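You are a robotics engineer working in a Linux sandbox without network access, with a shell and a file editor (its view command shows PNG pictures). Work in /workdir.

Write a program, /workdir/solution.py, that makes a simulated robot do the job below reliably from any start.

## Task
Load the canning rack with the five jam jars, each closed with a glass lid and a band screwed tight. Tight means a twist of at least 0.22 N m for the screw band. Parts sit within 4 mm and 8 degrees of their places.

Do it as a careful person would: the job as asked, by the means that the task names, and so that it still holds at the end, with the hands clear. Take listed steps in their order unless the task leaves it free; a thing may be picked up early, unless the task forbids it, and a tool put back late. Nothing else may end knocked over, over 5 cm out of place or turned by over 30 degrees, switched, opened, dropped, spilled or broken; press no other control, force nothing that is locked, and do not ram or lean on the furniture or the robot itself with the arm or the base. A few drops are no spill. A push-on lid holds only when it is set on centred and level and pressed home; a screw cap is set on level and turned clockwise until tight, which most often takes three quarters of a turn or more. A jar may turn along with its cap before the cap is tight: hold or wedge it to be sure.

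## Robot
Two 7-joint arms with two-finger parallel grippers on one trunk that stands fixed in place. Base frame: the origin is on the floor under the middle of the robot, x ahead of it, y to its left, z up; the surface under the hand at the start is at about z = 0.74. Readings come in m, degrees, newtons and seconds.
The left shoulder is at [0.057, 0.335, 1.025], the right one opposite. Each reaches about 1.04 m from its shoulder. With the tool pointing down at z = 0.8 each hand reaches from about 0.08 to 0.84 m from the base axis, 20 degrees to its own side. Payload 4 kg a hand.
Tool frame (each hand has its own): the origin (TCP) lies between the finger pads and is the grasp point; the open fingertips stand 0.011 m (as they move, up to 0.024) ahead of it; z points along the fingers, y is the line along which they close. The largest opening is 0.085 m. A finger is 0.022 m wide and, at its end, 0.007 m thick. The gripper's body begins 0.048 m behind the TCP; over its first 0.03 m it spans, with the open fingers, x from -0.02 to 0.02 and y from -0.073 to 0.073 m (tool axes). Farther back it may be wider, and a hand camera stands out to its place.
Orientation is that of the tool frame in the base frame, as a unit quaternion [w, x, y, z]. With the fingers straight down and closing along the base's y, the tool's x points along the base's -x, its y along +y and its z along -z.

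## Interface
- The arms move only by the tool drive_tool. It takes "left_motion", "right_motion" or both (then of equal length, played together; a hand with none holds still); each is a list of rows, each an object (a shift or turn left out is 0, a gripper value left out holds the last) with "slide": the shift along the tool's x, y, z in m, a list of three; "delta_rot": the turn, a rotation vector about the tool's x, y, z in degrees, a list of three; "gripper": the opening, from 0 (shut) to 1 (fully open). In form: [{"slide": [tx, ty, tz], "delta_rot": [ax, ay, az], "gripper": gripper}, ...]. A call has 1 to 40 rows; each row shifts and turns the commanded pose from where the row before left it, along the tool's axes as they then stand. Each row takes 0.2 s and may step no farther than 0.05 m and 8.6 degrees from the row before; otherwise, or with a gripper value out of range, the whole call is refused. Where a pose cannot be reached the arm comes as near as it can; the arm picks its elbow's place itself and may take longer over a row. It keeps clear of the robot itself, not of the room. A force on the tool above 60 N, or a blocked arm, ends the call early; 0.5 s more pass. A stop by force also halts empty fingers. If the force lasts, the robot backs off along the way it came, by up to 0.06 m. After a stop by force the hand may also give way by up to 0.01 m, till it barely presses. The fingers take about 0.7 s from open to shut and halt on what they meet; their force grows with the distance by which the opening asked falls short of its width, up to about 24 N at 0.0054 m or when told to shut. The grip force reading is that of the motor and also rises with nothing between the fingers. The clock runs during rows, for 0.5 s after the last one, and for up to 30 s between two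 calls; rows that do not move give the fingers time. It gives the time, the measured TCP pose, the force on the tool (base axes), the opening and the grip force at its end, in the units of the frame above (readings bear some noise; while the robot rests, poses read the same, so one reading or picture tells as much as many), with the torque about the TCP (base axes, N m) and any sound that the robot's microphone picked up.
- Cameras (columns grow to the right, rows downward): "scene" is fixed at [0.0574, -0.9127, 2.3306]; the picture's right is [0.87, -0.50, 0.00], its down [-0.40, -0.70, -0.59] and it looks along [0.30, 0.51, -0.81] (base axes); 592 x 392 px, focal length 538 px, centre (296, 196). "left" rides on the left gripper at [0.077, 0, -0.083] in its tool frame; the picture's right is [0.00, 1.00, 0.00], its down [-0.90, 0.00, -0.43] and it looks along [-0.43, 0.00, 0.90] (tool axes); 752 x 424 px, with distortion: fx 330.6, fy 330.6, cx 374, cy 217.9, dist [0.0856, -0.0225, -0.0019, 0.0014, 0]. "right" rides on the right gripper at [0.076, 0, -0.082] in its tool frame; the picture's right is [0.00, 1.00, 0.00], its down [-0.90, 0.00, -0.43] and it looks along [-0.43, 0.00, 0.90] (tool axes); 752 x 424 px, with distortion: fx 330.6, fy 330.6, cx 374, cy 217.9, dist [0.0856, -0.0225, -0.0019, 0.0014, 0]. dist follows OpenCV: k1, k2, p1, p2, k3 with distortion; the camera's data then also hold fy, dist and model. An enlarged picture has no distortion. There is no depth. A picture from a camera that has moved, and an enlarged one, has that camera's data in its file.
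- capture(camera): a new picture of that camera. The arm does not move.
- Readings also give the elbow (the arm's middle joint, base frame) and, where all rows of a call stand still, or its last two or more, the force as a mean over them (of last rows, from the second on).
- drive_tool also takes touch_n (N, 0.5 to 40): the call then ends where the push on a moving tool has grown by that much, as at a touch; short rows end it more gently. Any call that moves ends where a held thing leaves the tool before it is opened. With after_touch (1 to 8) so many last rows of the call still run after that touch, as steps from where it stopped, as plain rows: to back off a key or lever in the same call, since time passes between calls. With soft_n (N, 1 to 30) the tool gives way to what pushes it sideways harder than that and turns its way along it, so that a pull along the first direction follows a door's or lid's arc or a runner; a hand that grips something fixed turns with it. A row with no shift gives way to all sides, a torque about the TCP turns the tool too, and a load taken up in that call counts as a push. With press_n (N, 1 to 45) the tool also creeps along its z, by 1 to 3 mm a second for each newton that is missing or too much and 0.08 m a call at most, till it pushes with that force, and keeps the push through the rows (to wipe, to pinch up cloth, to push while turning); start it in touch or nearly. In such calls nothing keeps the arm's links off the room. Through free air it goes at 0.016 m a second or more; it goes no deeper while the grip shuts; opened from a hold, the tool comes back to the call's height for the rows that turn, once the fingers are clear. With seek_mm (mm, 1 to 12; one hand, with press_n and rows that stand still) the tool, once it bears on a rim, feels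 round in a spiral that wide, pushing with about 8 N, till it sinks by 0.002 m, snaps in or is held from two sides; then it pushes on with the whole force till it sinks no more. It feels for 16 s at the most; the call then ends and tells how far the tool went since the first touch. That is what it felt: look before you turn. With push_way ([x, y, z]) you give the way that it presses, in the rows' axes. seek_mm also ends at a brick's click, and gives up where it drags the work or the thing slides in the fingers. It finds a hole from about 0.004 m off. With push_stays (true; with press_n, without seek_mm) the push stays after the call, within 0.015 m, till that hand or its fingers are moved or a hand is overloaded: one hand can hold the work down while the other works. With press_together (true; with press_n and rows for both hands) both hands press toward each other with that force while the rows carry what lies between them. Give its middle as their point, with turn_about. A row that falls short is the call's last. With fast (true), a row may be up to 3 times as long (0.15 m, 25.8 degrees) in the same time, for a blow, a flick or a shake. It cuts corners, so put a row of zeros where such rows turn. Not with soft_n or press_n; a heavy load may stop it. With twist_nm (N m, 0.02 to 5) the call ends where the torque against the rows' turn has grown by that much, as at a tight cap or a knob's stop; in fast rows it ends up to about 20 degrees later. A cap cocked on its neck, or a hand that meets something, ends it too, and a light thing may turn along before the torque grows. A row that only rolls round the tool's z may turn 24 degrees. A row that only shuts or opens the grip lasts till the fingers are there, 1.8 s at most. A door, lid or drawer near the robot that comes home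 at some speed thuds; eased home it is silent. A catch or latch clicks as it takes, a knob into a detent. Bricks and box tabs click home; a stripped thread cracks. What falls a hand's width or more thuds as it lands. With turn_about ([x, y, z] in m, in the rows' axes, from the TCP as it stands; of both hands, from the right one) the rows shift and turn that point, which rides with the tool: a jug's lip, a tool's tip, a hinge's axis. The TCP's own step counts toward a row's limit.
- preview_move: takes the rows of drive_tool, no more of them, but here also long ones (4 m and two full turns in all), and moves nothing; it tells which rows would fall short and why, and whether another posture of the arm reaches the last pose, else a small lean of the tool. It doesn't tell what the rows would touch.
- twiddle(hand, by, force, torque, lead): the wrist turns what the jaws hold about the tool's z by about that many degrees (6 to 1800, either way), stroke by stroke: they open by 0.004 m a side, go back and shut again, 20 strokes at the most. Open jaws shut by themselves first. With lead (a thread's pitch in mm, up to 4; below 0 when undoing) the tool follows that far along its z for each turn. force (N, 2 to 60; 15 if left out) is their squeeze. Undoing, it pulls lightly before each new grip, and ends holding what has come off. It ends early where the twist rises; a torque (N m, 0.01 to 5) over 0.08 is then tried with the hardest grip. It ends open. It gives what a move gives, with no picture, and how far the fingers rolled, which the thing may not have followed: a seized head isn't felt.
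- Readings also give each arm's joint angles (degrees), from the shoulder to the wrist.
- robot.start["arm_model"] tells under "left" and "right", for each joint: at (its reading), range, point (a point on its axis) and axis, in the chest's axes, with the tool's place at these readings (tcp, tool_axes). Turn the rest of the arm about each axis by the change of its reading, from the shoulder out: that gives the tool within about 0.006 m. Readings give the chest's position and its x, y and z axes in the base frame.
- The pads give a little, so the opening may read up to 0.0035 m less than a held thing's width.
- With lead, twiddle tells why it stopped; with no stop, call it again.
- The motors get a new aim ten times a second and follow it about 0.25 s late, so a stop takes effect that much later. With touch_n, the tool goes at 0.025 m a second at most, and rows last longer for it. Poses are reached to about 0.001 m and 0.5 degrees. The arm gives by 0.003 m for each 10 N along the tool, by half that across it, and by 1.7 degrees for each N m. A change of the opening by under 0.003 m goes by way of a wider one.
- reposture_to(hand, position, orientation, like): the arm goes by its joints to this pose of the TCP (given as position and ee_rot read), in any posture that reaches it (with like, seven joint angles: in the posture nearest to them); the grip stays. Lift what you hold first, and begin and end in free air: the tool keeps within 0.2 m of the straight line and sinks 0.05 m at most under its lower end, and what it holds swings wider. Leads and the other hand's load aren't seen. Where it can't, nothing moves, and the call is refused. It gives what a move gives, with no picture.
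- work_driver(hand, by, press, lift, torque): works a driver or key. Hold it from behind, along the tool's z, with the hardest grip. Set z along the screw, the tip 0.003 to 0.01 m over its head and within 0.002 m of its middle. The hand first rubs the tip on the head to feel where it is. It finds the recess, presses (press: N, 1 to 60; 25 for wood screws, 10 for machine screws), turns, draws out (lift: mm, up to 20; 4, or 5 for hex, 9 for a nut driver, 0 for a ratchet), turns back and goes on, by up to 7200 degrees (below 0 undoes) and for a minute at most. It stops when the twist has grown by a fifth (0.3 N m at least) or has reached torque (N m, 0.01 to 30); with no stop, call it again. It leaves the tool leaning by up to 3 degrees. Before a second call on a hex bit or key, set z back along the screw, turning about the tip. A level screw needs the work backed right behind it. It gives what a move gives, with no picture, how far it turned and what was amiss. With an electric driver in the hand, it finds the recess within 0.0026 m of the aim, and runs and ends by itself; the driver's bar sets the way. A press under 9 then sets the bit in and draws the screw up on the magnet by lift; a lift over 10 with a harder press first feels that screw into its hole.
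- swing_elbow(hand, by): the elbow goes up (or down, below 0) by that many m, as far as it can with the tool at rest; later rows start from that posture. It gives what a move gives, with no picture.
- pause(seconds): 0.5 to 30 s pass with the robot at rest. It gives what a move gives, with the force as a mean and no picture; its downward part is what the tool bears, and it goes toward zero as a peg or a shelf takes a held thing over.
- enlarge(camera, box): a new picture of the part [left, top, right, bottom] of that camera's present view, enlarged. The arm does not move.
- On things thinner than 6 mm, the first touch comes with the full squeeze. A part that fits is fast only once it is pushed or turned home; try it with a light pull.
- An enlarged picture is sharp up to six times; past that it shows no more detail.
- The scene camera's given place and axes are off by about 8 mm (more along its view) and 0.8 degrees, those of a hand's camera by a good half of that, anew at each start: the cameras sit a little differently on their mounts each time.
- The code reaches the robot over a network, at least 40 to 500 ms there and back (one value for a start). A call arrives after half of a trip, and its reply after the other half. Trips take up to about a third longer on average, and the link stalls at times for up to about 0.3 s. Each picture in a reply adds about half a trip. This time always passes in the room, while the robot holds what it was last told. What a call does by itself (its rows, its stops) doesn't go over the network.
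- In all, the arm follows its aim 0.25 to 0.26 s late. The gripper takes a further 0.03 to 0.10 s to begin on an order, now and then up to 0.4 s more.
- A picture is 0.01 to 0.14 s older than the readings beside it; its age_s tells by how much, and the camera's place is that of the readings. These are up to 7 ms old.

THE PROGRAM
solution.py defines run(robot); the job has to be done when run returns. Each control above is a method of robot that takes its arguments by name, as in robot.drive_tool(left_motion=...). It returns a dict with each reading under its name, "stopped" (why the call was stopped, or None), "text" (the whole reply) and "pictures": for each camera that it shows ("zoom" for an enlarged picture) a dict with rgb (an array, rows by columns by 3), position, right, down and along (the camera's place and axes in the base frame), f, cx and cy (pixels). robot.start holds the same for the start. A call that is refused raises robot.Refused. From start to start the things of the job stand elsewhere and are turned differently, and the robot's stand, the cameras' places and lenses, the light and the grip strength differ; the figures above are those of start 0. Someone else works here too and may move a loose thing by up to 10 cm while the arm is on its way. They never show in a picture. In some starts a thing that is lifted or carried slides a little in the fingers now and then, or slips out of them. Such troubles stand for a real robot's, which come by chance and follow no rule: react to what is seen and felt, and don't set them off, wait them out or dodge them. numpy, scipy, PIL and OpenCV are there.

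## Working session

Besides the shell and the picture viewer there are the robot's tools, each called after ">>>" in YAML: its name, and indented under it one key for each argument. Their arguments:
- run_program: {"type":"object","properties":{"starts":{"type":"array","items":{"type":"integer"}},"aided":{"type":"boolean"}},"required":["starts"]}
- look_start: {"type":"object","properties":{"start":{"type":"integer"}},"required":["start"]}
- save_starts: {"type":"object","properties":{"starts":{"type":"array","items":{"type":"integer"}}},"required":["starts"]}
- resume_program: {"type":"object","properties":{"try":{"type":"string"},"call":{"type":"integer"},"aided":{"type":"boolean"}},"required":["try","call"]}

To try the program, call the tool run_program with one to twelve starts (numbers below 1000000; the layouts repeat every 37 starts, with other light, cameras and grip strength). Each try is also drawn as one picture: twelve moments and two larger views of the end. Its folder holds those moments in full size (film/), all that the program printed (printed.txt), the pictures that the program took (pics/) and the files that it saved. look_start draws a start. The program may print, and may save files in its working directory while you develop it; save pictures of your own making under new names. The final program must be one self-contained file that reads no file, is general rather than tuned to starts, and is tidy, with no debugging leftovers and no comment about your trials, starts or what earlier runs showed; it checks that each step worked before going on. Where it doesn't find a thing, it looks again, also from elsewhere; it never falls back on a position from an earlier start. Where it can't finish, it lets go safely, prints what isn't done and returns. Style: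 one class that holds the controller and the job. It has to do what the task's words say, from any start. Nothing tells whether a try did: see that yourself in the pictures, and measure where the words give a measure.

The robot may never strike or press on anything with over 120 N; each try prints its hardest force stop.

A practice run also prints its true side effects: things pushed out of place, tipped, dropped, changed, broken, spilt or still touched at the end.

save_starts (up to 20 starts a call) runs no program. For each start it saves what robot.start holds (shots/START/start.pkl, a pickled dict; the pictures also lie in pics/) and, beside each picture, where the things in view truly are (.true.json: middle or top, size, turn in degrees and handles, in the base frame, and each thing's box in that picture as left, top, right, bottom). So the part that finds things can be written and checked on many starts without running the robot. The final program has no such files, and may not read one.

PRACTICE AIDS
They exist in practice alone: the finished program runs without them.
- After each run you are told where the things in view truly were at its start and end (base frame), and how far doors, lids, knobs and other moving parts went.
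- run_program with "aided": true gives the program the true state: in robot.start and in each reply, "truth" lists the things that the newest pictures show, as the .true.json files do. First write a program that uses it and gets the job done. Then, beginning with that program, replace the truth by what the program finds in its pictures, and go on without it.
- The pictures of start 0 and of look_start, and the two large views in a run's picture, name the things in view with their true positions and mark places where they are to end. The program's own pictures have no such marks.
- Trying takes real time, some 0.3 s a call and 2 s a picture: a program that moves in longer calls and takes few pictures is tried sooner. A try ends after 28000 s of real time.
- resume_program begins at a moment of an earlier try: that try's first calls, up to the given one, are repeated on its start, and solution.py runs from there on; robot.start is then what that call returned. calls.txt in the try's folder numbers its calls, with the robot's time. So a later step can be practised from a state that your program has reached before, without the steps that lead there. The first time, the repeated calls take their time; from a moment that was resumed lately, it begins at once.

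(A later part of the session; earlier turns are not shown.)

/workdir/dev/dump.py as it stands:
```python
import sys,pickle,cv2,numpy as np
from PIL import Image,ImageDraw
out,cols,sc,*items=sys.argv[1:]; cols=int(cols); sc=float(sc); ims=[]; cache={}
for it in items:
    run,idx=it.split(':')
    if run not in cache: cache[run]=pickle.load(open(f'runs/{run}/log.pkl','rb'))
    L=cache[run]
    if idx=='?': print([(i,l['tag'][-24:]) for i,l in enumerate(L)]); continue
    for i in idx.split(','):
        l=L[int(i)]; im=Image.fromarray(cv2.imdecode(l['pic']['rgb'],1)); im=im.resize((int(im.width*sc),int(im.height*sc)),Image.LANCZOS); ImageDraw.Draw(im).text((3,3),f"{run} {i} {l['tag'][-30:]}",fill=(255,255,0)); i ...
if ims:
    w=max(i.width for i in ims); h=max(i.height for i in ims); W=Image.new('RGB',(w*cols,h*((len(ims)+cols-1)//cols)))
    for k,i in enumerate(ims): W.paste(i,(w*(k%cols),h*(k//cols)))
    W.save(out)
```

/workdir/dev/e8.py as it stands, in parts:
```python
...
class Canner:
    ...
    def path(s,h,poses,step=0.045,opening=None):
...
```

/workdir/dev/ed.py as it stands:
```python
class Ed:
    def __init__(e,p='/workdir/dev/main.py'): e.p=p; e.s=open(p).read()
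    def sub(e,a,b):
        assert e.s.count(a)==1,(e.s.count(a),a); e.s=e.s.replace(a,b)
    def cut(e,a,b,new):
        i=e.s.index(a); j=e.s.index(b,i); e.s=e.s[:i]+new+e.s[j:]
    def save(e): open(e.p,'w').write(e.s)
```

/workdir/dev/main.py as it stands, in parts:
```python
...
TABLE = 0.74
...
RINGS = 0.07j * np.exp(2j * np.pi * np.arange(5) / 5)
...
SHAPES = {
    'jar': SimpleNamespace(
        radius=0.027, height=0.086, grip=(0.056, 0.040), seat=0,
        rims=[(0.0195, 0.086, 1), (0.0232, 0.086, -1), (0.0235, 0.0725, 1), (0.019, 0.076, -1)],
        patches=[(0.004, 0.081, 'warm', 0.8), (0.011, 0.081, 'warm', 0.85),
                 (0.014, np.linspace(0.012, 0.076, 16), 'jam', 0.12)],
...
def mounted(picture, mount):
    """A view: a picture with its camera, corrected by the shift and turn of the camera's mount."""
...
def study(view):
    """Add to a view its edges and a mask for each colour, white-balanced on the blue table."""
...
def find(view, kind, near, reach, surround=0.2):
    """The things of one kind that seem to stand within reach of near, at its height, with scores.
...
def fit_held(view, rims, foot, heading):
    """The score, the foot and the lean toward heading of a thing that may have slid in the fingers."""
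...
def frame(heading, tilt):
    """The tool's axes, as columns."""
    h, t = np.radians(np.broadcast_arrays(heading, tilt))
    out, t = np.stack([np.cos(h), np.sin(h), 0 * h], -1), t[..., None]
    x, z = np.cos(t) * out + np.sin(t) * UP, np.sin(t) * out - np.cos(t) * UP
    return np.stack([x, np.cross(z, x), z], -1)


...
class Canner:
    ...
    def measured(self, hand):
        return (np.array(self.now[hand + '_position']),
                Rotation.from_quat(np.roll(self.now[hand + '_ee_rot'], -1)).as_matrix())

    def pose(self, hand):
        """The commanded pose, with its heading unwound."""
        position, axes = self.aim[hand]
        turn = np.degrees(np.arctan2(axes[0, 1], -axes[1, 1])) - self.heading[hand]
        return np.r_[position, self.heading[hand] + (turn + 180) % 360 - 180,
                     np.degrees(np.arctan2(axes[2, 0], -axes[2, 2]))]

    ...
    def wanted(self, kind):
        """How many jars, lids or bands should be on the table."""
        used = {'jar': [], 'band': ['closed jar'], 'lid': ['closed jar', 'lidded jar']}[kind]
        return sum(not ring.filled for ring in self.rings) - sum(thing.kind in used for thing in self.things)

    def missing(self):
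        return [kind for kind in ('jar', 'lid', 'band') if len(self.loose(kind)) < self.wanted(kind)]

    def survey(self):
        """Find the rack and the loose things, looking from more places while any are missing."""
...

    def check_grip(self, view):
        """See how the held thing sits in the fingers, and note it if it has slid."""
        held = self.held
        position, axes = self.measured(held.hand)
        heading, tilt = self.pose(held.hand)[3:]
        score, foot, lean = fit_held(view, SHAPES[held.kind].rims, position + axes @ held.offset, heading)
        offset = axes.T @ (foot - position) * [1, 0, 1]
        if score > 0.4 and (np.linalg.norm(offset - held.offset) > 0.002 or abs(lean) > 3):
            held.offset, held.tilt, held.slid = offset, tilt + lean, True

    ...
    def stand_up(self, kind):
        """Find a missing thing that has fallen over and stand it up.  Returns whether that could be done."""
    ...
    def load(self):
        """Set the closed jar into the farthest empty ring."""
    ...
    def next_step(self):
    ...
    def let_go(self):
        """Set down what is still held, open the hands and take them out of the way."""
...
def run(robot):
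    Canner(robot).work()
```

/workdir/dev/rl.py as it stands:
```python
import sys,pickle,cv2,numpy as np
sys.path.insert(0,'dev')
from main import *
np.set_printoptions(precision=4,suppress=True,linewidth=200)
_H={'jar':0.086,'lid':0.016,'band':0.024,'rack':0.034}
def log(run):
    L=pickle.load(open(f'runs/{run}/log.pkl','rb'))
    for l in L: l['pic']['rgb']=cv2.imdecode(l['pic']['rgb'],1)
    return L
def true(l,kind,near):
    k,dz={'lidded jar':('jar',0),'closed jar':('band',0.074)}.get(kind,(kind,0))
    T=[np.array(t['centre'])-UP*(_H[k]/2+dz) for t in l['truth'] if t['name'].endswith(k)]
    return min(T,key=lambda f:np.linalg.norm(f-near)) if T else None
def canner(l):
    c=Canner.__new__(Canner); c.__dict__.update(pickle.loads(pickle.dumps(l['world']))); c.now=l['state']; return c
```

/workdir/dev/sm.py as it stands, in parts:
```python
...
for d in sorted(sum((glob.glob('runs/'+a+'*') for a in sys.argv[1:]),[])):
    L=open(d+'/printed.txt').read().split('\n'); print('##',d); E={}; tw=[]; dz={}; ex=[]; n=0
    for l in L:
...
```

```bash
cd /workdir && cat > dev/fin.py <<'E'
import sys,glob,pickle,numpy as np
for d in sorted(sum((glob.glob('runs/'+a+'*/log.pkl') for a in sys.argv[1:]),[])):
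    L=pickle.load(open(d,'rb')); T=L[-1]['truth']; r=[t for t in T if t['name'].endswith('rack')]
    if not r: print(d,'no truth'); continue
    r=r[0]; R=complex(*r['centre'][:2])+0.07j*np.exp(1j*np.radians(r['yaw']+72*np.arange(5)))
    print(d[5:-8],*[f"{k} {len(X)} off {max(abs(R-complex(*t['centre'][:2])).min() for t in X)*1000:.1f} tilt {max(t['tilt'] for t in X)};" for k in('jar','lid','band') if (X:=[t for t in T if t['name'].endswith(k)])])
E
python dev/fin.py 023
python - <<'E'
import sys; sys.path.insert(0,'dev')
from ed import Ed
e=Ed()
e.cut("    def work(self):","def run(robot)",'''    def attempt(self):
        """Look at everything afresh and go on from there.  Returns whether that look shows the job done."""
        self.let_go()
        self.survey()
        if not self.wanted('jar'):
            return True
        if not any(self.stand_up(kind) for kind in self.missing()):
            while self.wanted('jar'):
                self.next_step()
        return False

    def work(self):
        done, fewest, fruitless = False, len(RINGS), 0
        while not done and fruitless < 9:
            try:
                done = self.attempt()
            except (RuntimeError, ValueError, self.robot.Refused) as trouble:
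                print(f'At {self.now["t"]} s: {trouble}')
            fruitless = 0 if self.wanted('jar') < fewest else fruitless + 1
            fewest = min(fewest, self.wanted('jar'))
        for _ in range(2):
            with suppress(RuntimeError, self.robot.Refused):
                self.let_go()
            self.held = None
        if done:
            print('Done: five jars are closed tight and stand in the rack.')
        else:
            print(f'Not done: {self.wanted("jar")} of the five jars are not closed and in the rack.')


''')
e.save()
E
cat dev/main.py dev/tail.py > solution.py; python -c "import solution"; python dev/dump.py tmp/a.png 3 0.6 '023_start8:0,1,2,3,4,5'
```

```text
023_start10 jar 5 off 2.0 tilt 0; lid 5 off 2.2 tilt 0; band 5 off 2.0 tilt 0;
023_start11 jar 5 off 2.2 tilt 0; lid 5 off 3.1 tilt 0; band 5 off 2.2 tilt 0;
023_start13 jar 5 off 1.7 tilt 0; lid 5 off 2.7 tilt 0; band 5 off 1.7 tilt 0;
023_start14 jar 5 off 1.9 tilt 0; lid 5 off 2.5 tilt 0; band 5 off 1.9 tilt 0;
023_start15 jar 5 off 2.5 tilt 0; lid 5 off 2.4 tilt 0; band 5 off 2.5 tilt 0;
023_start16 jar 5 off 1.8 tilt 0; lid 5 off 3.2 tilt 0; band 5 off 1.8 tilt 0;
023_start17 jar 5 off 2.2 tilt 0; lid 5 off 3.2 tilt 0; band 5 off 2.2 tilt 0;
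023_start4 jar 5 off 1.6 tilt 0; lid 5 off 2.0 tilt 0; band 5 off 1.6 tilt 0;
023_start8 jar 5 off 3.2 tilt 0; lid 5 off 3.2 tilt 0; band 5 off 3.2 tilt 0;
023_start9 jar 5 off 1.8 tilt 0; lid 5 off 2.3 tilt 0; band 5 off 1.8 tilt 0;
```

View /workdir/tmp/a.png

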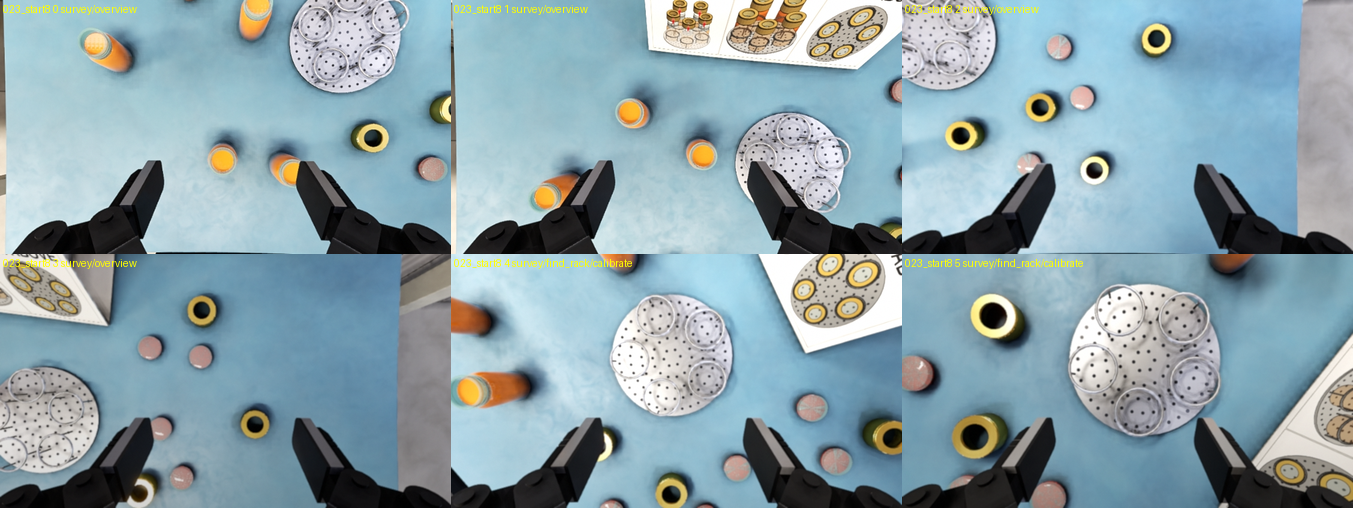

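```bash
cd /workdir && cat > tmp/f1.py <<'E'
import sys,glob,re; sys.path.insert(0,'dev')
from rl import *
A=[];B=[];C=[]
for d in sorted(sum((glob.glob('runs/'+a+'*/log.pkl') for a in sys.argv[1:]),[])):
    L=pickle.load(open(d,'rb')); T=L[-1]['truth']; r=[t for t in T if t['name'].endswith('rack')][0]
    R=complex(*r['centre'][:2])+0.07j*np.exp(1j*np.radians(r['yaw']+72*np.arange(5)))
    J,Ld=[np.array([complex(*t['centre'][:2]) for t in T if t['name'].endswith(k)]) for k in('jar','lid')]
    near=lambda X,z:X[abs(X-z).argmin()]; row=[]
    for l in open(d[:-7]+'printed.txt'):
        v=[np.array(x.replace(',',' ').split(),float) for x in re.findall(r'\[([-\d. ,e]*)\]',l)] if ' locate ring' in l or ' put closed' in l or 'check_grip' in l else None
        if ' locate ring' in l: ring=complex(*v[0][:2])
        if 'check_grip' in l: slid=l.split()[3]!='0'
        if ' put closed' in l:
            u=np.exp(-1j*np.radians(v[0][3])); j=near(J,ring); t=near(R,ring)
            A.append([(j-t)*u*1e3,(ring-t)*u*1e3,(j-ring)*u*1e3,(near(Ld,j)-j)*1e3,(j-t)*1e3,slid]); row.append(np.round(A[-1][0],1))
    print(d[5:-8],*row)
A=np.array(A)
for i,n in enumerate(['jar-true ring (tool)','ring est err','jar-ring est','lid-jar','jar-ring base']): print(n,np.round(A[:,i].mean(),2),'sd',A[:,i].real.std().round(2),A[:,i].imag.std().round(2),'max',abs(A[:,i]).max().round(1))
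print('slid',np.round(A[A[:,5]==1,0],1))
E
python tmp/f1.py 023
```

```text
023_start10 (-1+0.1j) (-1.9-0.6j) (0.2-0.6j) (0.2-1j) (-0.7-1.1j)
023_start11 (-1-0.5j) (-0.7-2.1j) (-1.3-0.3j) (-1.4-0.8j) (-1.1-0.8j)
023_start13 (-1.4-0.4j) (-1.2+1.3j) (-1.6-0.4j) (-1.2+0.7j) (-0.2+0.3j)
023_start14 (-1-0.1j) (-1.1+0.4j) (-1.8-0.2j) (-1.6-0.1j) (-1.8+0.3j)
023_start15 (-0.7+0.4j) (-2.5-0.6j) (-0.8+0.6j) (-0.9+0.2j) (-1.2+0.8j)
023_start16 (-0.2+0.8j) (-1+0.4j) (-1.8+0.3j) (-1+0.5j) (-1.5+1j)
023_start17 (-0.1-0.2j) (-0.6-1.7j) (-0.4-0.1j) (-0.3-0.8j) (-2.1-0.8j)
023_start4 (-0.4+0.9j) (0.1+0.5j) (0.1-0.6j) (-1-0.6j) (-1.6+0.1j)
023_start8 (-1.7-0.6j) (-1.1+0.6j) (-2.7-1.1j) (-1.6-0.6j) (-2.9-1.2j)
023_start9 (-1.4-1j) (-0.6+0.7j) (-0.3-0.6j) (-1.1+0.6j) (-0.8+0.3j)
jar-true ring (tool) (-1.08-0.16j) sd 0.7 0.73 max 3.2
ring est err (-0.29-0.12j) sd 0.83 0.73 max 2.3
jar-ring est (-0.79-0.04j) sd 0.86 0.51 max 2.9
lid-jar (0.04-0.14j) sd 0.75 0.75 max 2.0
jar-ring base (-0.84-0.4j) sd 0.72 0.91 max 3.2
slid [-2.5-0.6j  0.1-0.6j -1.7-0.6j]
```

```bash
cd /workdir && cat > tmp/f2.py <<'E'
import sys,glob,re; sys.path.insert(0,'dev')
from rl import *
import main
E={}
for d in sorted(glob.glob('runs/023*/log.pkl')):
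    for l in log(d[5:-8]):
        tag=l['tag']; c=canner(l); h=l['cam']
        k='closed jar' if tag.endswith('load/take/pick') else 'lid' if tag.endswith('lid_on/take/pick') else 'band' if tag.endswith('band_on/take/pick') else 'jar' if tag.endswith('lid_on/put/aim_at/sight') else 'lidded jar' if tag.endswith('band_on/put/aim_at/sight') else 'held' if tag.endswith('load/put/aim_at/sight') else None
        if not k: continue
        v=study(mounted(l['pic'],l['mount'])); F=frame(c.pose(h)[3],0)[:,:2]*[1,-1]; p,R=c.measured(h)
        if c.held:
            f0=p+R@c.held.offset; tr=true(l,c.held.kind,f0)
            if tr is not None and np.linalg.norm(tr-f0)<0.003:
                s,f,lean=fit_held(v,SHAPES[c.held.kind].rims,f0,c.pose(h)[3]); E.setdefault(('believed',c.held.kind),[]).append((f0-tr)@F); E.setdefault(('fit',c.held.kind),[]).append((f-tr)@F)
        if k=='held': continue
        tr=true(l,k,p)
        if tr is None: continue
        rims=SHAPES[k].rims
        for dz in(0,-0.001,-0.002):
            SHAPES[k].rims=[(r,z+dz,s) for r,z,s in rims]; f=find(v,k,np.r_[tr[:2],TABLE],0.006)
            if f: E.setdefault((k,dz),[]).append((f[0].foot-tr)@F)
        SHAPES[k].rims=rims
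for k in sorted(E,key=str): x=np.array(E[k])*1e3; print(k,len(x),x.mean(0).round(2),x.std(0).round(2))
E
python tmp/f2.py
```

```text
('band', -0.001) 51 [-0.33 -0.39] [0.79 0.58]
('band', -0.002) 51 [-0.89 -0.34] [0.88 0.55]
('band', 0) 51 [ 0.22 -0.36] [0.76 0.56]
('believed', 'band') 52 [0.21 0.13] [0.95 0.39]
('believed', 'closed jar') 50 [0.47 0.19] [0.94 0.6 ]
('believed', 'lid') 49 [ 0.06 -0.05] [0.87 0.46]
('closed jar', -0.001) 54 [ 0.01 -0.17] [1.09 0.59]
('closed jar', -0.002) 54 [-0.5 -0.2] [1.12 0.59]
('closed jar', 0) 54 [ 0.47 -0.15] [0.98 0.56]
('fit', 'band') 52 [0.47 0.06] [0.74 0.55]
('fit', 'closed jar') 50 [ 0.56 -0.17] [1.07 0.61]
('fit', 'lid') 49 [ 0.39 -0.23] [0.8  0.61]
('jar', -0.001) 50 [ 0.1  -0.26] [0.66 0.64]
('jar', -0.002) 50 [-0.01 -0.24] [0.66 0.62]
('jar', 0) 50 [ 0.17 -0.26] [0.66 0.65]
('lid', -0.001) 54 [-0.3  -0.13] [1.52 0.77]
('lid', -0.002) 54 [-0.84 -0.12] [1.51 0.77]
('lid', 0) 53 [ 0.03 -0.1 ] [0.85 0.76]
('lidded jar', -0.001) 52 [0.22 0.05] [0.95 0.84]
('lidded jar', -0.002) 52 [-0.12 -0.01] [0.95 0.83]
('lidded jar', 0) 52 [0.38 0.1 ] [0.99 0.79]
```

```bash
cd /workdir && cat > tmp/f3.py <<'E'
import sys,glob,re; sys.path.insert(0,'dev')
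from rl import *
S=[]; Z=np.arange(-5,11)*1e-3
for d in sorted(glob.glob('runs/023*/log.pkl')):
    for l in log(d[5:-8]):
        if l['tag'].endswith('load/take/pick'):
            c=canner(l); v=study(mounted(l['pic'],l['mount']))
            S.append([max([0]+[f.score for f in find(v,'closed jar',np.r_[c.jar.foot[:2],TABLE+z],0.009)]) for z in Z])
S=np.array(S); print(np.bincount(S.argmax(1),minlength=16)); print(S.mean(0).round(2)); print(S.min(0).round(2)); print([(a,b,(S[:,5+a]-S[:,5+b]).min().round(2)) for a,b in((0,8),(-1,7),(-1,9),(-2,8))])
E
python tmp/f3.py
```

```text
[ 0  0  0  0  4 18  3 22  7  0  0  0  0  0  0  0]
[0.76 0.78 0.8  0.82 0.84 0.84 0.84 0.84 0.83 0.81 0.78 0.74 0.69 0.62 0.55 0.47]
[0.65 0.68 0.71 0.73 0.74 0.75 0.75 0.74 0.73 0.71 0.68 0.65 0.61 0.54 0.46 0.39]
[(0, 8, np.float64(0.13)), (-1, 7, np.float64(0.07)), (-1, 9, np.float64(0.2)), (-2, 8, np.float64(0.11))]
```

```bash
cd /workdir && wc dev/main.py && sed -n 1,420p dev/main.py
```

```text
 1237  7520 62915 dev/main.py
"""Close five jam jars with a glass lid and a screw band each, and load them into the canning rack.

Each jar is closed on a clear spot of the table, where one hand can hold it while the other
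tightens the band, and is then set into a ring of the rack.

A pose is (x, y, z, heading, tilt): the fingers close along a level line, heading is the side that
the hand's camera is on, and tilt swings the fingertips from straight down toward that side.
A thing's foot is the middle of its underside.  Lengths are in m and angles in degrees.
"""
from contextlib import suppress
from types import SimpleNamespace

import cv2
import numpy as np
from scipy.optimize import differential_evolution, least_squares, minimize
from scipy.spatial.transform import Rotation

UP = np.array([0.0, 0.0, 1.0])
TABLE = 0.74
SIDE = {'left': 1, 'right': -1}
OTHER = {'left': 'right', 'right': 'left'}
SHOULDER = {hand: np.array([0.057, 0.335 * side, 1.025]) for hand, side in SIDE.items()}
UPPER_ARM, FOREARM, HAND = 0.4208, 0.3143, 0.3095
CAMERA = np.array([0.077, 0.0, -0.083])
WIDEST = 0.085
CRUISE = TABLE + 0.15       # an empty hand at this height passes over everything
SPOTS = np.array([(x, y, TABLE) for x in np.arange(0.32, 0.77, 0.02) for y in np.arange(-0.5, 0.51, 0.02)])
HOLD_TILT, HOLD_HEIGHT = 75, 0.038
PITCH, THREAD = 0.005, 455  # the band's lead for each turn, and its turn from first touch to seat
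TIGHT = 0.4                 # N m, with a good margin over the 0.22 asked for

# Two poses at the side, each with its joint angles: the hand hangs down, or points ahead.
PARKED = {hand: np.array([0.38, 0.58 * side, TABLE + 0.23, 0, 0]) for hand, side in SIDE.items()}
LEVEL = {hand: np.array([0.69, 0.61 * side, TABLE + 0.41, 5 * side, 90]) for hand, side in SIDE.items()}
PARKED_JOINTS, LEVEL_JOINTS = [-37, 18, 0, 100, 0, 62, 37], [-37, 29, 0, 111, 37, -61, -24]

# The rack: its plate's height, and the plate's holes and the wire rings as complex x + iy.
PLATE = TABLE + 0.005
HOLES = np.concatenate([radius * np.exp(2j * np.pi * np.arange(n) / n) for radius, n in
                        ((0.015, 6), (0.035, 14), (0.055, 22), (0.075, 30), (0.095, 38))])
RINGS = 0.07j * np.exp(2j * np.pi * np.arange(5) / 5)

# rims: the round edges that show, as outline() takes them.
# patches: (radius, height, colour, share); at least that share of that circle has that colour.
# skin: (radius, height, facing, colour); circles of its surface that face out (0), up (1) or down (-1).
# grip: the heights over the foot of the middle of the grip and of the lowest fingertip.
# seat: how high over a jar's foot the part's foot is put.
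SHAPES = {
    'jar': SimpleNamespace(
        radius=0.027, height=0.086, grip=(0.056, 0.040), seat=0,
        rims=[(0.0195, 0.086, 1), (0.0232, 0.086, -1), (0.0235, 0.0725, 1), (0.019, 0.076, -1)],
        patches=[(0.004, 0.081, 'warm', 0.8), (0.011, 0.081, 'warm', 0.85),
                 (0.014, np.linspace(0.012, 0.076, 16), 'jam', 0.12)],
        skin=[(0.025, 0.003, 0, 'jam'), (0.026, 0.064, 0, 'jam'),
              (0.023, 0.078, 0, 'mint'), (0.023, 0.084, 0, 'mint')]),
    'lid': SimpleNamespace(
        radius=0.023, height=0.016, grip=(0.0115, 0.0055), seat=0.079,
        rims=[(0.023, 0.016, 0), (0.023, 0.0085, 0)],
        patches=[(0.006, 0.013, 'glass', 0.8), (0.015, 0.013, 'glass', 0.85), (0.021, 0.0085, 'pale', 0.8)],
        skin=[(0.02, 0.016, 1, 'rosy'), (0.014, 0.016, 1, 'rosy'), (0.021, 0.007, -1, 'jam'), (0.014, 0, -1, 'rosy')]),
    'band': SimpleNamespace(
        radius=0.028, height=0.024, grip=(0.015, 0.004), seat=0.080,
        rims=[(0.0277, 0.024, 0), (0.017, 0.024, 0)],
        patches=[(0.0225, 0.024, 'brass', 0.6), (0.008, 0.024, 'dim', 0.6)],
        skin=[(0.027, 0.002, 0, 'gilt'), (0.027, 0.022, 0, 'gilt'), (0.02, 0.024, 1, 'brass'),
              (0.013, 0.024, 1, 'dim'), (0.02, 0.022, -1, 'brass'), (0.013, 0.024, -1, 'dim')]),
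    'upturned lid': SimpleNamespace(
        radius=0.023, height=0.016, grip=(0.005, 0.002), seat=0.079,
        rims=[(0.023, 0.0085, 0), (0.0175, 0.0155, 0)],
        patches=[(0.008, 0.016, 'glass', 0.7), (0.021, 0.0085, 'jam', 0.4)]),
    'upturned band': SimpleNamespace(
        radius=0.028, height=0.024, grip=(0.015, 0.004), seat=0.080,
        rims=[(0.0277, 0.024, 0), (0.0245, 0.024, 0), (0.017, 0.002, -1)],
        patches=[(0.026, 0.022, 'brass', 0.5), (0.008, 0, 'dim', 0.6)]),
    'lidded jar': SimpleNamespace(
        radius=0.027, height=0.095,
        rims=[(0.023, 0.095, 0), (0.023, 0.087, 0), (0.0235, 0.0725, 1)],
        patches=[(0.01, 0.088, 'glass', 0.7), (0.021, 0.088, 'glass', 0.7)]),
    'closed jar': SimpleNamespace(
        radius=0.028, height=0.098, grip=(0.084, 0.068), seat=0,
        rims=[(0.0277, 0.098, 0), (0.017, 0.098, 0)],
        patches=[(0.0225, 0.098, 'brass', 0.6), (0.008, 0.096, 'glass', 0.5)],
        skin=[(0.025, 0.003, 0, 'jam'), (0.026, 0.064, 0, 'jam'),
              (0.027, 0.078, 0, 'gilt'), (0.027, 0.096, 0, 'gilt')]),
    'rack': SimpleNamespace(
        radius=0.107, height=0.005, rims=[(0.107, 0.005, 0)],
        patches=[(0.03, 0.005, 'steel', 0.6), (0.101, 0.005, 'steel', 0.6)]),
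    'ring': SimpleNamespace(radius=0.033, height=0.029, rims=[(0.0295, 0.0275, 0), (0.0325, 0.0275, 0)]),
}


# ---------------------------------------------------------------------------------- seeing

def mounted(picture, mount):
    """A view: a picture with its camera, corrected by the shift and turn of the camera's mount."""
    u, _, vt = np.linalg.svd(np.array([picture[k] for k in ('right', 'down', 'along')]).T)
    return SimpleNamespace(
        rgb=picture['rgb'], origin=picture['position'] + u @ vt @ mount[:3],
        axes=u @ vt @ Rotation.from_rotvec(mount[3:]).as_matrix(),
        focal=np.array([picture['f'], picture.get('fy', picture['f'])]),
        centre=np.array([picture['cx'], picture['cy']]), dist=picture.get('dist', [0] * 5))


def study(view):
    """Add to a view its edges and a mask for each colour, white-balanced on the blue table."""
    smooth = cv2.GaussianBlur(view.rgb.astype(np.float32), (0, 0), 1.2)
    some = smooth[::4, ::4].reshape(-1, 3)
    some = some[(some[:, 2] > 1.15 * some[:, 0]) & (some[:, 1] > 30)]
    gain = [0.73, 1, 1.12] / np.median(some, 0) if len(some) else 1 / 128
    hue, saturation, value = cv2.split(cv2.cvtColor(smooth * np.float32(gain), cv2.COLOR_RGB2HSV))
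    hue = (hue + 15) % 360 - 15
    blue = (abs(hue - 205) < 22) & (saturation > 0.15)
    glare = smooth.min(2) > 200
    masks = dict(table=blue & (value > 0.2),
                 bare=blue & (hue < 215) & (value > 0.55),
                 dim=blue | (value < 0.65),
                 jam=(hue < 33) & (saturation > 0.42) | (hue < 50) & (saturation > 0.78),
                 warm=(hue < 55) & (saturation > 0.1) & (value > 0.25) | glare | ~blue & (value > 1.6),
                 brass=(abs(hue - 66) < 34) & (saturation > 0.15) & (value > 0.25) | glare,
                 gilt=(abs(hue - 66) < 34) & (saturation > 0.25) & (value > 0.15),
                 pale=(hue > 20) | (saturation < 0.55),
                 rosy=(hue < 33) & (abs(saturation - 0.32) < 0.2) & (value > 0.45),
                 mint=(abs(hue - 138) < 48) & (saturation > 0.08) & (value > 0.45),
                 glass=~blue & (saturation < 0.52) & (value > 0.45),
                 steel=~blue & (saturation < 0.4) & (value > 0.35) | glare)
    view.masks = {name: mask.astype(np.uint8) for name, mask in masks.items()}
    # An edge is a vector of length 0 to 1 at twice the angle of its normal, so its sign is moot.
    gx, gy = (cv2.Sobel(smooth, -1, k, 1 - k) / 8 for k in (1, 0))
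    edges = np.stack([(gx * gx - gy * gy).sum(2), (2 * gx * gy).sum(2)], -1)
    slope = np.sqrt(np.linalg.norm(edges, axis=2, keepdims=True)) + 1e-3
    view.edges = edges / (slope * (slope + 5))
    return view


def project(view, points):
    """The pixels of base-frame points; those behind or far beside the camera fall off the picture."""
    q = (points - view.origin) @ view.axes
    x, y = ((q[..., k] / np.maximum(q[..., 2], 1e-4)).clip(-3, 3) for k in (0, 1))
    k1, k2, p1, p2, k3 = view.dist
    r2 = np.minimum(x * x + y * y, 2.5)
    k = 1 + r2 * (k1 + r2 * (k2 + r2 * k3))
    return view.centre + view.focal * np.stack([x * k + 2 * p1 * x * y + p2 * (r2 + 2 * x * x),
                                                y * k + 2 * p2 * x * y + p1 * (r2 + 2 * y * y)], -1)


def sample(image, pixels):
    """The image's values at rows and columns of pixels, zero outside it."""
    pixels = pixels.astype(np.float32)
    return np.concatenate([cv2.remap(image, pixels[i:i + 30000], None, cv2.INTER_LINEAR)
                           for i in range(0, len(pixels), 30000)])


def grid(centre, half, step):
    """A level square of points about centre."""
    steps = step * np.arange(-round(half / step), round(half / step) + 1)
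    x, y = np.meshgrid(steps, steps)
    return centre + np.stack([x, y, 0 * x], -1)


def circle(radius, height, count=48):
    """Points of a circle about the z axis."""
    angle = 2 * np.pi * np.arange(count) / count
    return np.c_[radius * np.cos(angle), radius * np.sin(angle), np.full(count, height)]


def outline(view, feet, rims, axes=np.eye(3)):
    """For each foot, how well (up to 1) the rims of a round thing there would lie on edges.

    A rim is (radius, height, side); side is 1 if only its near half shows, -1 if only its far
    half, and else 0.
    """
    total = count = 0
    for radius, height, side in rims:
        points = feet[:, None] + circle(radius, height) @ axes.swapaxes(-1, -2)
        pixels = project(view, points)
        along = np.angle((np.roll(pixels, 1, 1) - np.roll(pixels, -1, 1)) @ [1, 1j])
        shown = side * np.sum((view.origin - points) * (circle(1, 0) @ axes.swapaxes(-1, -2)), 2) >= 0
        edge = sample(view.edges, pixels) @ [1, 1j]
        total = total - np.sum(shown * (edge * np.exp(-2j * along)).real, 1)
        count = count + shown.sum(1)
    return total / np.maximum(count, 1)


def find(view, kind, near, reach, surround=0.2):
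    """The things of one kind that seem to stand within reach of near, at its height, with scores.

    The table has to show round at least the share surround of each.
    """
    shape = SHAPES[kind]
    feet = grid(near, reach, 0.003).reshape(-1, 3)
    for radius, height, colour, share in shape.patches + [(shape.radius + 0.018, shape.height, 'table', surround)]:
        for stride, least in ((5, 0.1), (1, share)):
            pixels = project(view, feet[:, None] + circle(radius, height, 16)[::stride])
            feet = feet[sample(view.masks[colour], pixels).mean(1) >= least]
            if not len(feet):
                return []
    feet = (feet[:, None] + grid(0 * UP, 0.001, 0.001).reshape(-1, 3)).reshape(-1, 3)
    scores = np.concatenate([outline(view, feet[i:i + 1000], shape.rims) for i in range(0, len(feet), 1000)])
    found = []
    while scores.max() > 0.3:
        best = feet[scores.argmax()]
        scores[np.linalg.norm(feet - best, axis=1) < 1.7 * shape.radius] = 0
        close = grid(best, 0.002, 0.00025).reshape(-1, 3)
        fit = outline(view, close, shape.rims)
        found.append(SimpleNamespace(kind=kind, foot=close[fit.argmax()], score=fit.max()))
    return found


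def fit_held(view, rims, foot, heading):
    """The score, the foot and the lean toward heading of a thing that may have slid in the fingers."""
    def axes(lean):
        return Rotation.from_euler('yz', [lean, heading], degrees=True).as_matrix()

    def scores(shifts, lean):
        return (outline(view, foot + shifts @ axes(0).T / 1000, rims, axes(lean))
                - 0.012 * min(abs(lean), 8) - 0.002 * np.linalg.norm(shifts, axis=1))

    shifts = np.mgrid[-14:15, 0:1, -40:17].reshape(3, -1).T
    leans = range(-24, 25, 6)
    table = np.array([scores(shifts, lean) for lean in leans])
    i, k = np.unravel_index(table.argmax(), table.shape)
    guess = np.r_[shifts[k], leans[i] / 2]
    fit = minimize(lambda x: -scores(x[None, :3], 2 * x[3])[0], guess, method='Nelder-Mead',
                   options=dict(initial_simplex=guess + 0.6 * np.eye(5, 4), xatol=0.05, fatol=0.001))
    return -fit.fun, foot + axes(0) @ fit.x[:3] / 1000, 2 * fit.x[3]


def likeness(views, shape, poses):
    """How well the views' colours and edges suit each pose (x, y, z of the middle, heading, lean)."""
    axes = frame(poses[:, 3], 180 - poses[:, 4])
    feet = poses[:, :3] - axes[..., 2] * shape.height / 2
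    total = count = 0
    for radius, height, facing, colour in shape.skin:
        points = feet[:, None] + circle(radius, height) @ axes.swapaxes(-1, -2)
        normals = circle(1 - abs(facing), facing) @ axes.swapaxes(-1, -2)
        for view in views:
            rays = view.origin - points
            shown = np.sum(rays * normals, 2) > 0.6 * abs(facing) * np.linalg.norm(rays, axis=2)
            total = total + np.sum(shown * sample(view.masks[colour], project(view, points)), 1)
            count = count + shown.sum(1)
    return total / (count + 20) + 0.3 * np.mean([outline(view, feet, shape.rims, axes) for view in views], 0)


def suspects(views, colour):
    """The three places over the table where most views show a colour."""
    points = np.mgrid[0.26:0.96:0.01, -0.68:0.69:0.01, TABLE + 0.01:TABLE + 0.07:0.025].reshape(3, -1).T
    votes = 0
    for view in views:
        pixels = project(view, points[:, None] + circle(0.015, 0, 8))
        votes = votes + sample(view.masks[colour], pixels).mean(1) - sample(view.masks['bare'], pixels).mean(1)
    for _ in range(3):
        if votes.max() > 1:
            yield points[votes.argmax()]
            votes[apart(points, points[votes.argmax()]) < 0.07] = 0


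def fit_fallen(views, kind, near):
    """The thing that lies or leans near a point, with its axis."""
    box = [(near[0] - 0.035, near[0] + 0.035), (near[1] - 0.035, near[1] + 0.035), (TABLE, near[2] + 0.04)]
    fit = min((differential_evolution(lambda x: -likeness(views, SHAPES[kind], x.T), box + [headings, leans], seed=0,
                                      maxiter=80, tol=0.003, polish=False, updating='deferred', vectorized=True)
               for headings in ((-200, 20), (-20, 200)) for leans in ((-10, 65), (60, 120), (115, 190))),
              key=lambda fit: fit.fun)
    axis = frame(fit.x[3], 180 - fit.x[4])[:, 2]
    if axis[2] < -0.2 and 'upturned ' + kind in SHAPES:
        kind, axis = 'upturned ' + kind, -axis
    return SimpleNamespace(kind=kind, foot=fit.x[:3] - axis * SHAPES[kind].height / 2, axis=axis, score=-fit.fun)


def middle(thing):
    return thing.foot + UP * SHAPES[thing.kind].height / 2


def apart(a, b):
    """The level distance between points."""
    return np.linalg.norm(a[..., :2] - b[..., :2], axis=-1)


def covered(view, things):
    """A mask of the part of the picture that the things account for."""
    mask = np.zeros(view.rgb.shape[:2], np.uint8)
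    for thing in things:
        shape = SHAPES[thing.kind]
        hull = project(view, thing.foot + np.r_[circle(shape.radius, 0), circle(shape.radius, shape.height)])
        cv2.fillConvexPoly(mask, cv2.convexHull(hull.round().astype(np.int32)), 1)
    return mask


def without(view, things):
    """Take the things' colours out of a view."""
    free = 1 - covered(view, things)
    view.masks = {name: mask * free for name, mask in view.masks.items()}
    return view


def hidden(view, thing, others):
    """Whether the other things already account for the part of the picture where thing would be."""
    shape = SHAPES[thing.kind]
    points = thing.foot + circle(0.5 * shape.radius, shape.height)
    return sample(covered(view, others), project(view, points[None])).mean() > 0.5


def bare(view, thing):
    """Whether the view shows the table where the thing would be."""
    points = middle(thing) + circle(0.7 * SHAPES[thing.kind].radius, 0)
    return sample(view.masks['bare'], project(view, points[None])).mean() > 0.7


def find_all(views, kinds):
    """(thing, view) pairs of the things on the table that more views show than deny."""
    seen = [(thing, view) for view in views for kind in kinds
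            for thing in find(view, kind, np.r_[view.origin[:2], TABLE], 0.45)]
    return [(thing, view) for thing, view in seen if sum(bare(other, thing) for other in views)
            < sum(twin.kind == thing.kind and apart(twin.foot, thing.foot) < 0.015 for twin, _ in seen)]


def on_rack(rack, places):
    """The base-frame points of places on the plate of a rack at (x, y, turn in radians)."""
    w = rack[0] + 1j * rack[1] + places * np.exp(1j * rack[2])
    return np.stack([w.real, w.imag, np.full(w.shape, PLATE)], -1)


def match_rack(view, rack, shift, turn):
    """The rack's pose within shift and turn of a guess, and the holes seen (pixels, places), or None."""
    step = 0.0005
    plane = grid(np.r_[rack[:2], PLATE], 0.105 + shift, step)
    grey = sample(cv2.cvtColor(view.rgb, cv2.COLOR_RGB2GRAY), project(view, plane))
    shade = grey / (cv2.medianBlur(grey, 27) + 1.0)
    deepest = cv2.erode(shade, np.ones((13, 13)))
    dark = (shade < (1 + deepest) / 2) & (deepest < 0.75)
    _, _, stats, middles = cv2.connectedComponentsWithStats(dark.astype(np.uint8))
    w, h, area = stats[:, 2:].T
    round_ = (np.minimum(w, h) >= 7) & (np.maximum(w, h) <= 13) & (abs(w - h) <= 2) & (area > 0.68 * w * h)
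    spots = (plane[0, 0, :2] + middles[round_] * step) @ [1, 1j]

    # At each turn and scale, each pair of a dark spot and a hole votes for a place of the rack's middle.
    xs, ys = (centre + np.arange(-shift, shift, 0.001) for centre in rack[:2])

    def poll(factor):
        votes = (spots[:, None] - factor * HOLES).ravel()
        count = cv2.GaussianBlur(np.histogram2d(votes.real, votes.imag, (xs, ys))[0], (0, 0), 1)
        i, k = np.unravel_index(count.argmax(), count.shape)
        return count[i, k], factor, complex(xs[i] + 0.0005, ys[k] + 0.0005)

    factors = np.outer(np.exp(1j * (rack[2] + np.radians(range(-turn, turn + 1)))), np.linspace(0.96, 1.04, 5))
    _, factor, centre = max(map(poll, factors.ravel()), key=lambda result: result[0])
    for limit in (0.004, 0.002):
        misses = abs(spots[:, None] - centre - factor * HOLES)
        seen, holes = spots[misses.min(1) < limit], HOLES[misses.argmin(1)[misses.min(1) < limit]]
        if len(seen) < max(10, 0.75 * np.sum(abs(spots - centre) < 0.1)):
            return None
        factor, centre = np.polyfit(holes, seen, 1)
    return np.array([centre.real, centre.imag, np.angle(factor)]), project(view, on_rack((0, 0, 0), seen)), holes


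def fit_mount(sightings, rack):
    """The camera's mount and the rack's pose that explain sightings of (picture, pixels, holes).

    Each picture may be off by a fraction of a millimetre of its own, as the arm's readings are.
    """
    def misfit(x):
        errors = [(project(mounted(picture, x[:6]), on_rack(x[6:9], holes) + own) - pixels).ravel() / 0.3
                  for (picture, pixels, holes), own in zip(sightings, x[9:].reshape(-1, 3))]
        return np.concatenate(errors + [x[:6] / 0.007, x[9:] / 0.0007])

    x = least_squares(misfit, np.r_[np.zeros(6), rack, np.zeros(3 * len(sightings))],
                      loss='soft_l1', f_scale=3, x_scale=0.001).x
    return x[:6], x[6:9]


# ---------------------------------------------------------------------------------- the arm's geometry

def frame(heading, tilt):
    """The tool's axes, as columns."""
    h, t = np.radians(np.broadcast_arrays(heading, tilt))
    out, t = np.stack([np.cos(h), np.sin(h), 0 * h], -1), t[..., None]
    x, z = np.cos(t) * out + np.sin(t) * UP, np.sin(t) * out - np.cos(t) * UP
    return np.stack([x, np.cross(z, x), z], -1)


def pose_at(point, offset, heading, tilt):
    """The poses that bring a point of the tool (offset, in its axes) to a point of the room."""
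    position = point - frame(heading, tilt) @ offset
    return np.stack(np.broadcast_arrays(*np.moveaxis(position, -1, 0), heading, tilt), -1).astype(float)


def raised(pose, by):
    return pose + [0, 0, by, 0, 0]


def bearing(hand, point):
    return np.degrees(np.arctan2(point[..., 1] - SHOULDER[hand][1], point[..., 0] - SHOULDER[hand][0]))


def wrist(hand, poses):
    """Where the wrist is, from the shoulder."""
    return poses[..., :3] - HAND * frame(poses[..., 3], poses[..., 4])[..., 2] - SHOULDER[hand]


def corner(a, b, c):
    """A triangle's angle between its sides a and b, in radians."""
    return np.arccos(np.clip((a * a + b * b - c * c) / (2 * a * b), -1, 1))


def posture(hand, poses):
    """With the elbow up: the wrist's distance from the shoulder, and the wrist's roll, bend and spin."""
    x, y, z = np.moveaxis(wrist(hand, poses), -1, 0)
    stretch = np.sqrt(x * x + y * y + z * z)
    dip = corner(stretch, FOREARM, UPPER_ARM) - np.arcsin(z / stretch)
    forearm = frame(np.degrees(np.arctan2(y, x)), 90 - np.degrees(dip))
    m = np.swapaxes(forearm, -1, -2) @ frame(poses[..., 3], poses[..., 4])
    return (stretch, *np.degrees([np.arctan2(-m[..., 1, 2], -m[..., 0, 2]), np.arccos(m[..., 2, 2].clip(-1, 1)),
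                                  np.arctan2(-m[..., 2, 1], m[..., 2, 0])]))


def comfortable(hand, poses, slack=0):
    """Which poses keep the arm off its limits and off a straight wrist, where that would flip over."""
    stretch, roll, bend, spin = posture(hand, poses)
    return ((abs(stretch - 0.489) < 0.227 + 0.002 * slack) & (abs(roll) < 125 + 2 * slack)
            & (abs(bend - 64) < 45 + slack) & (abs(spin) < 145 + 2 * slack))
```

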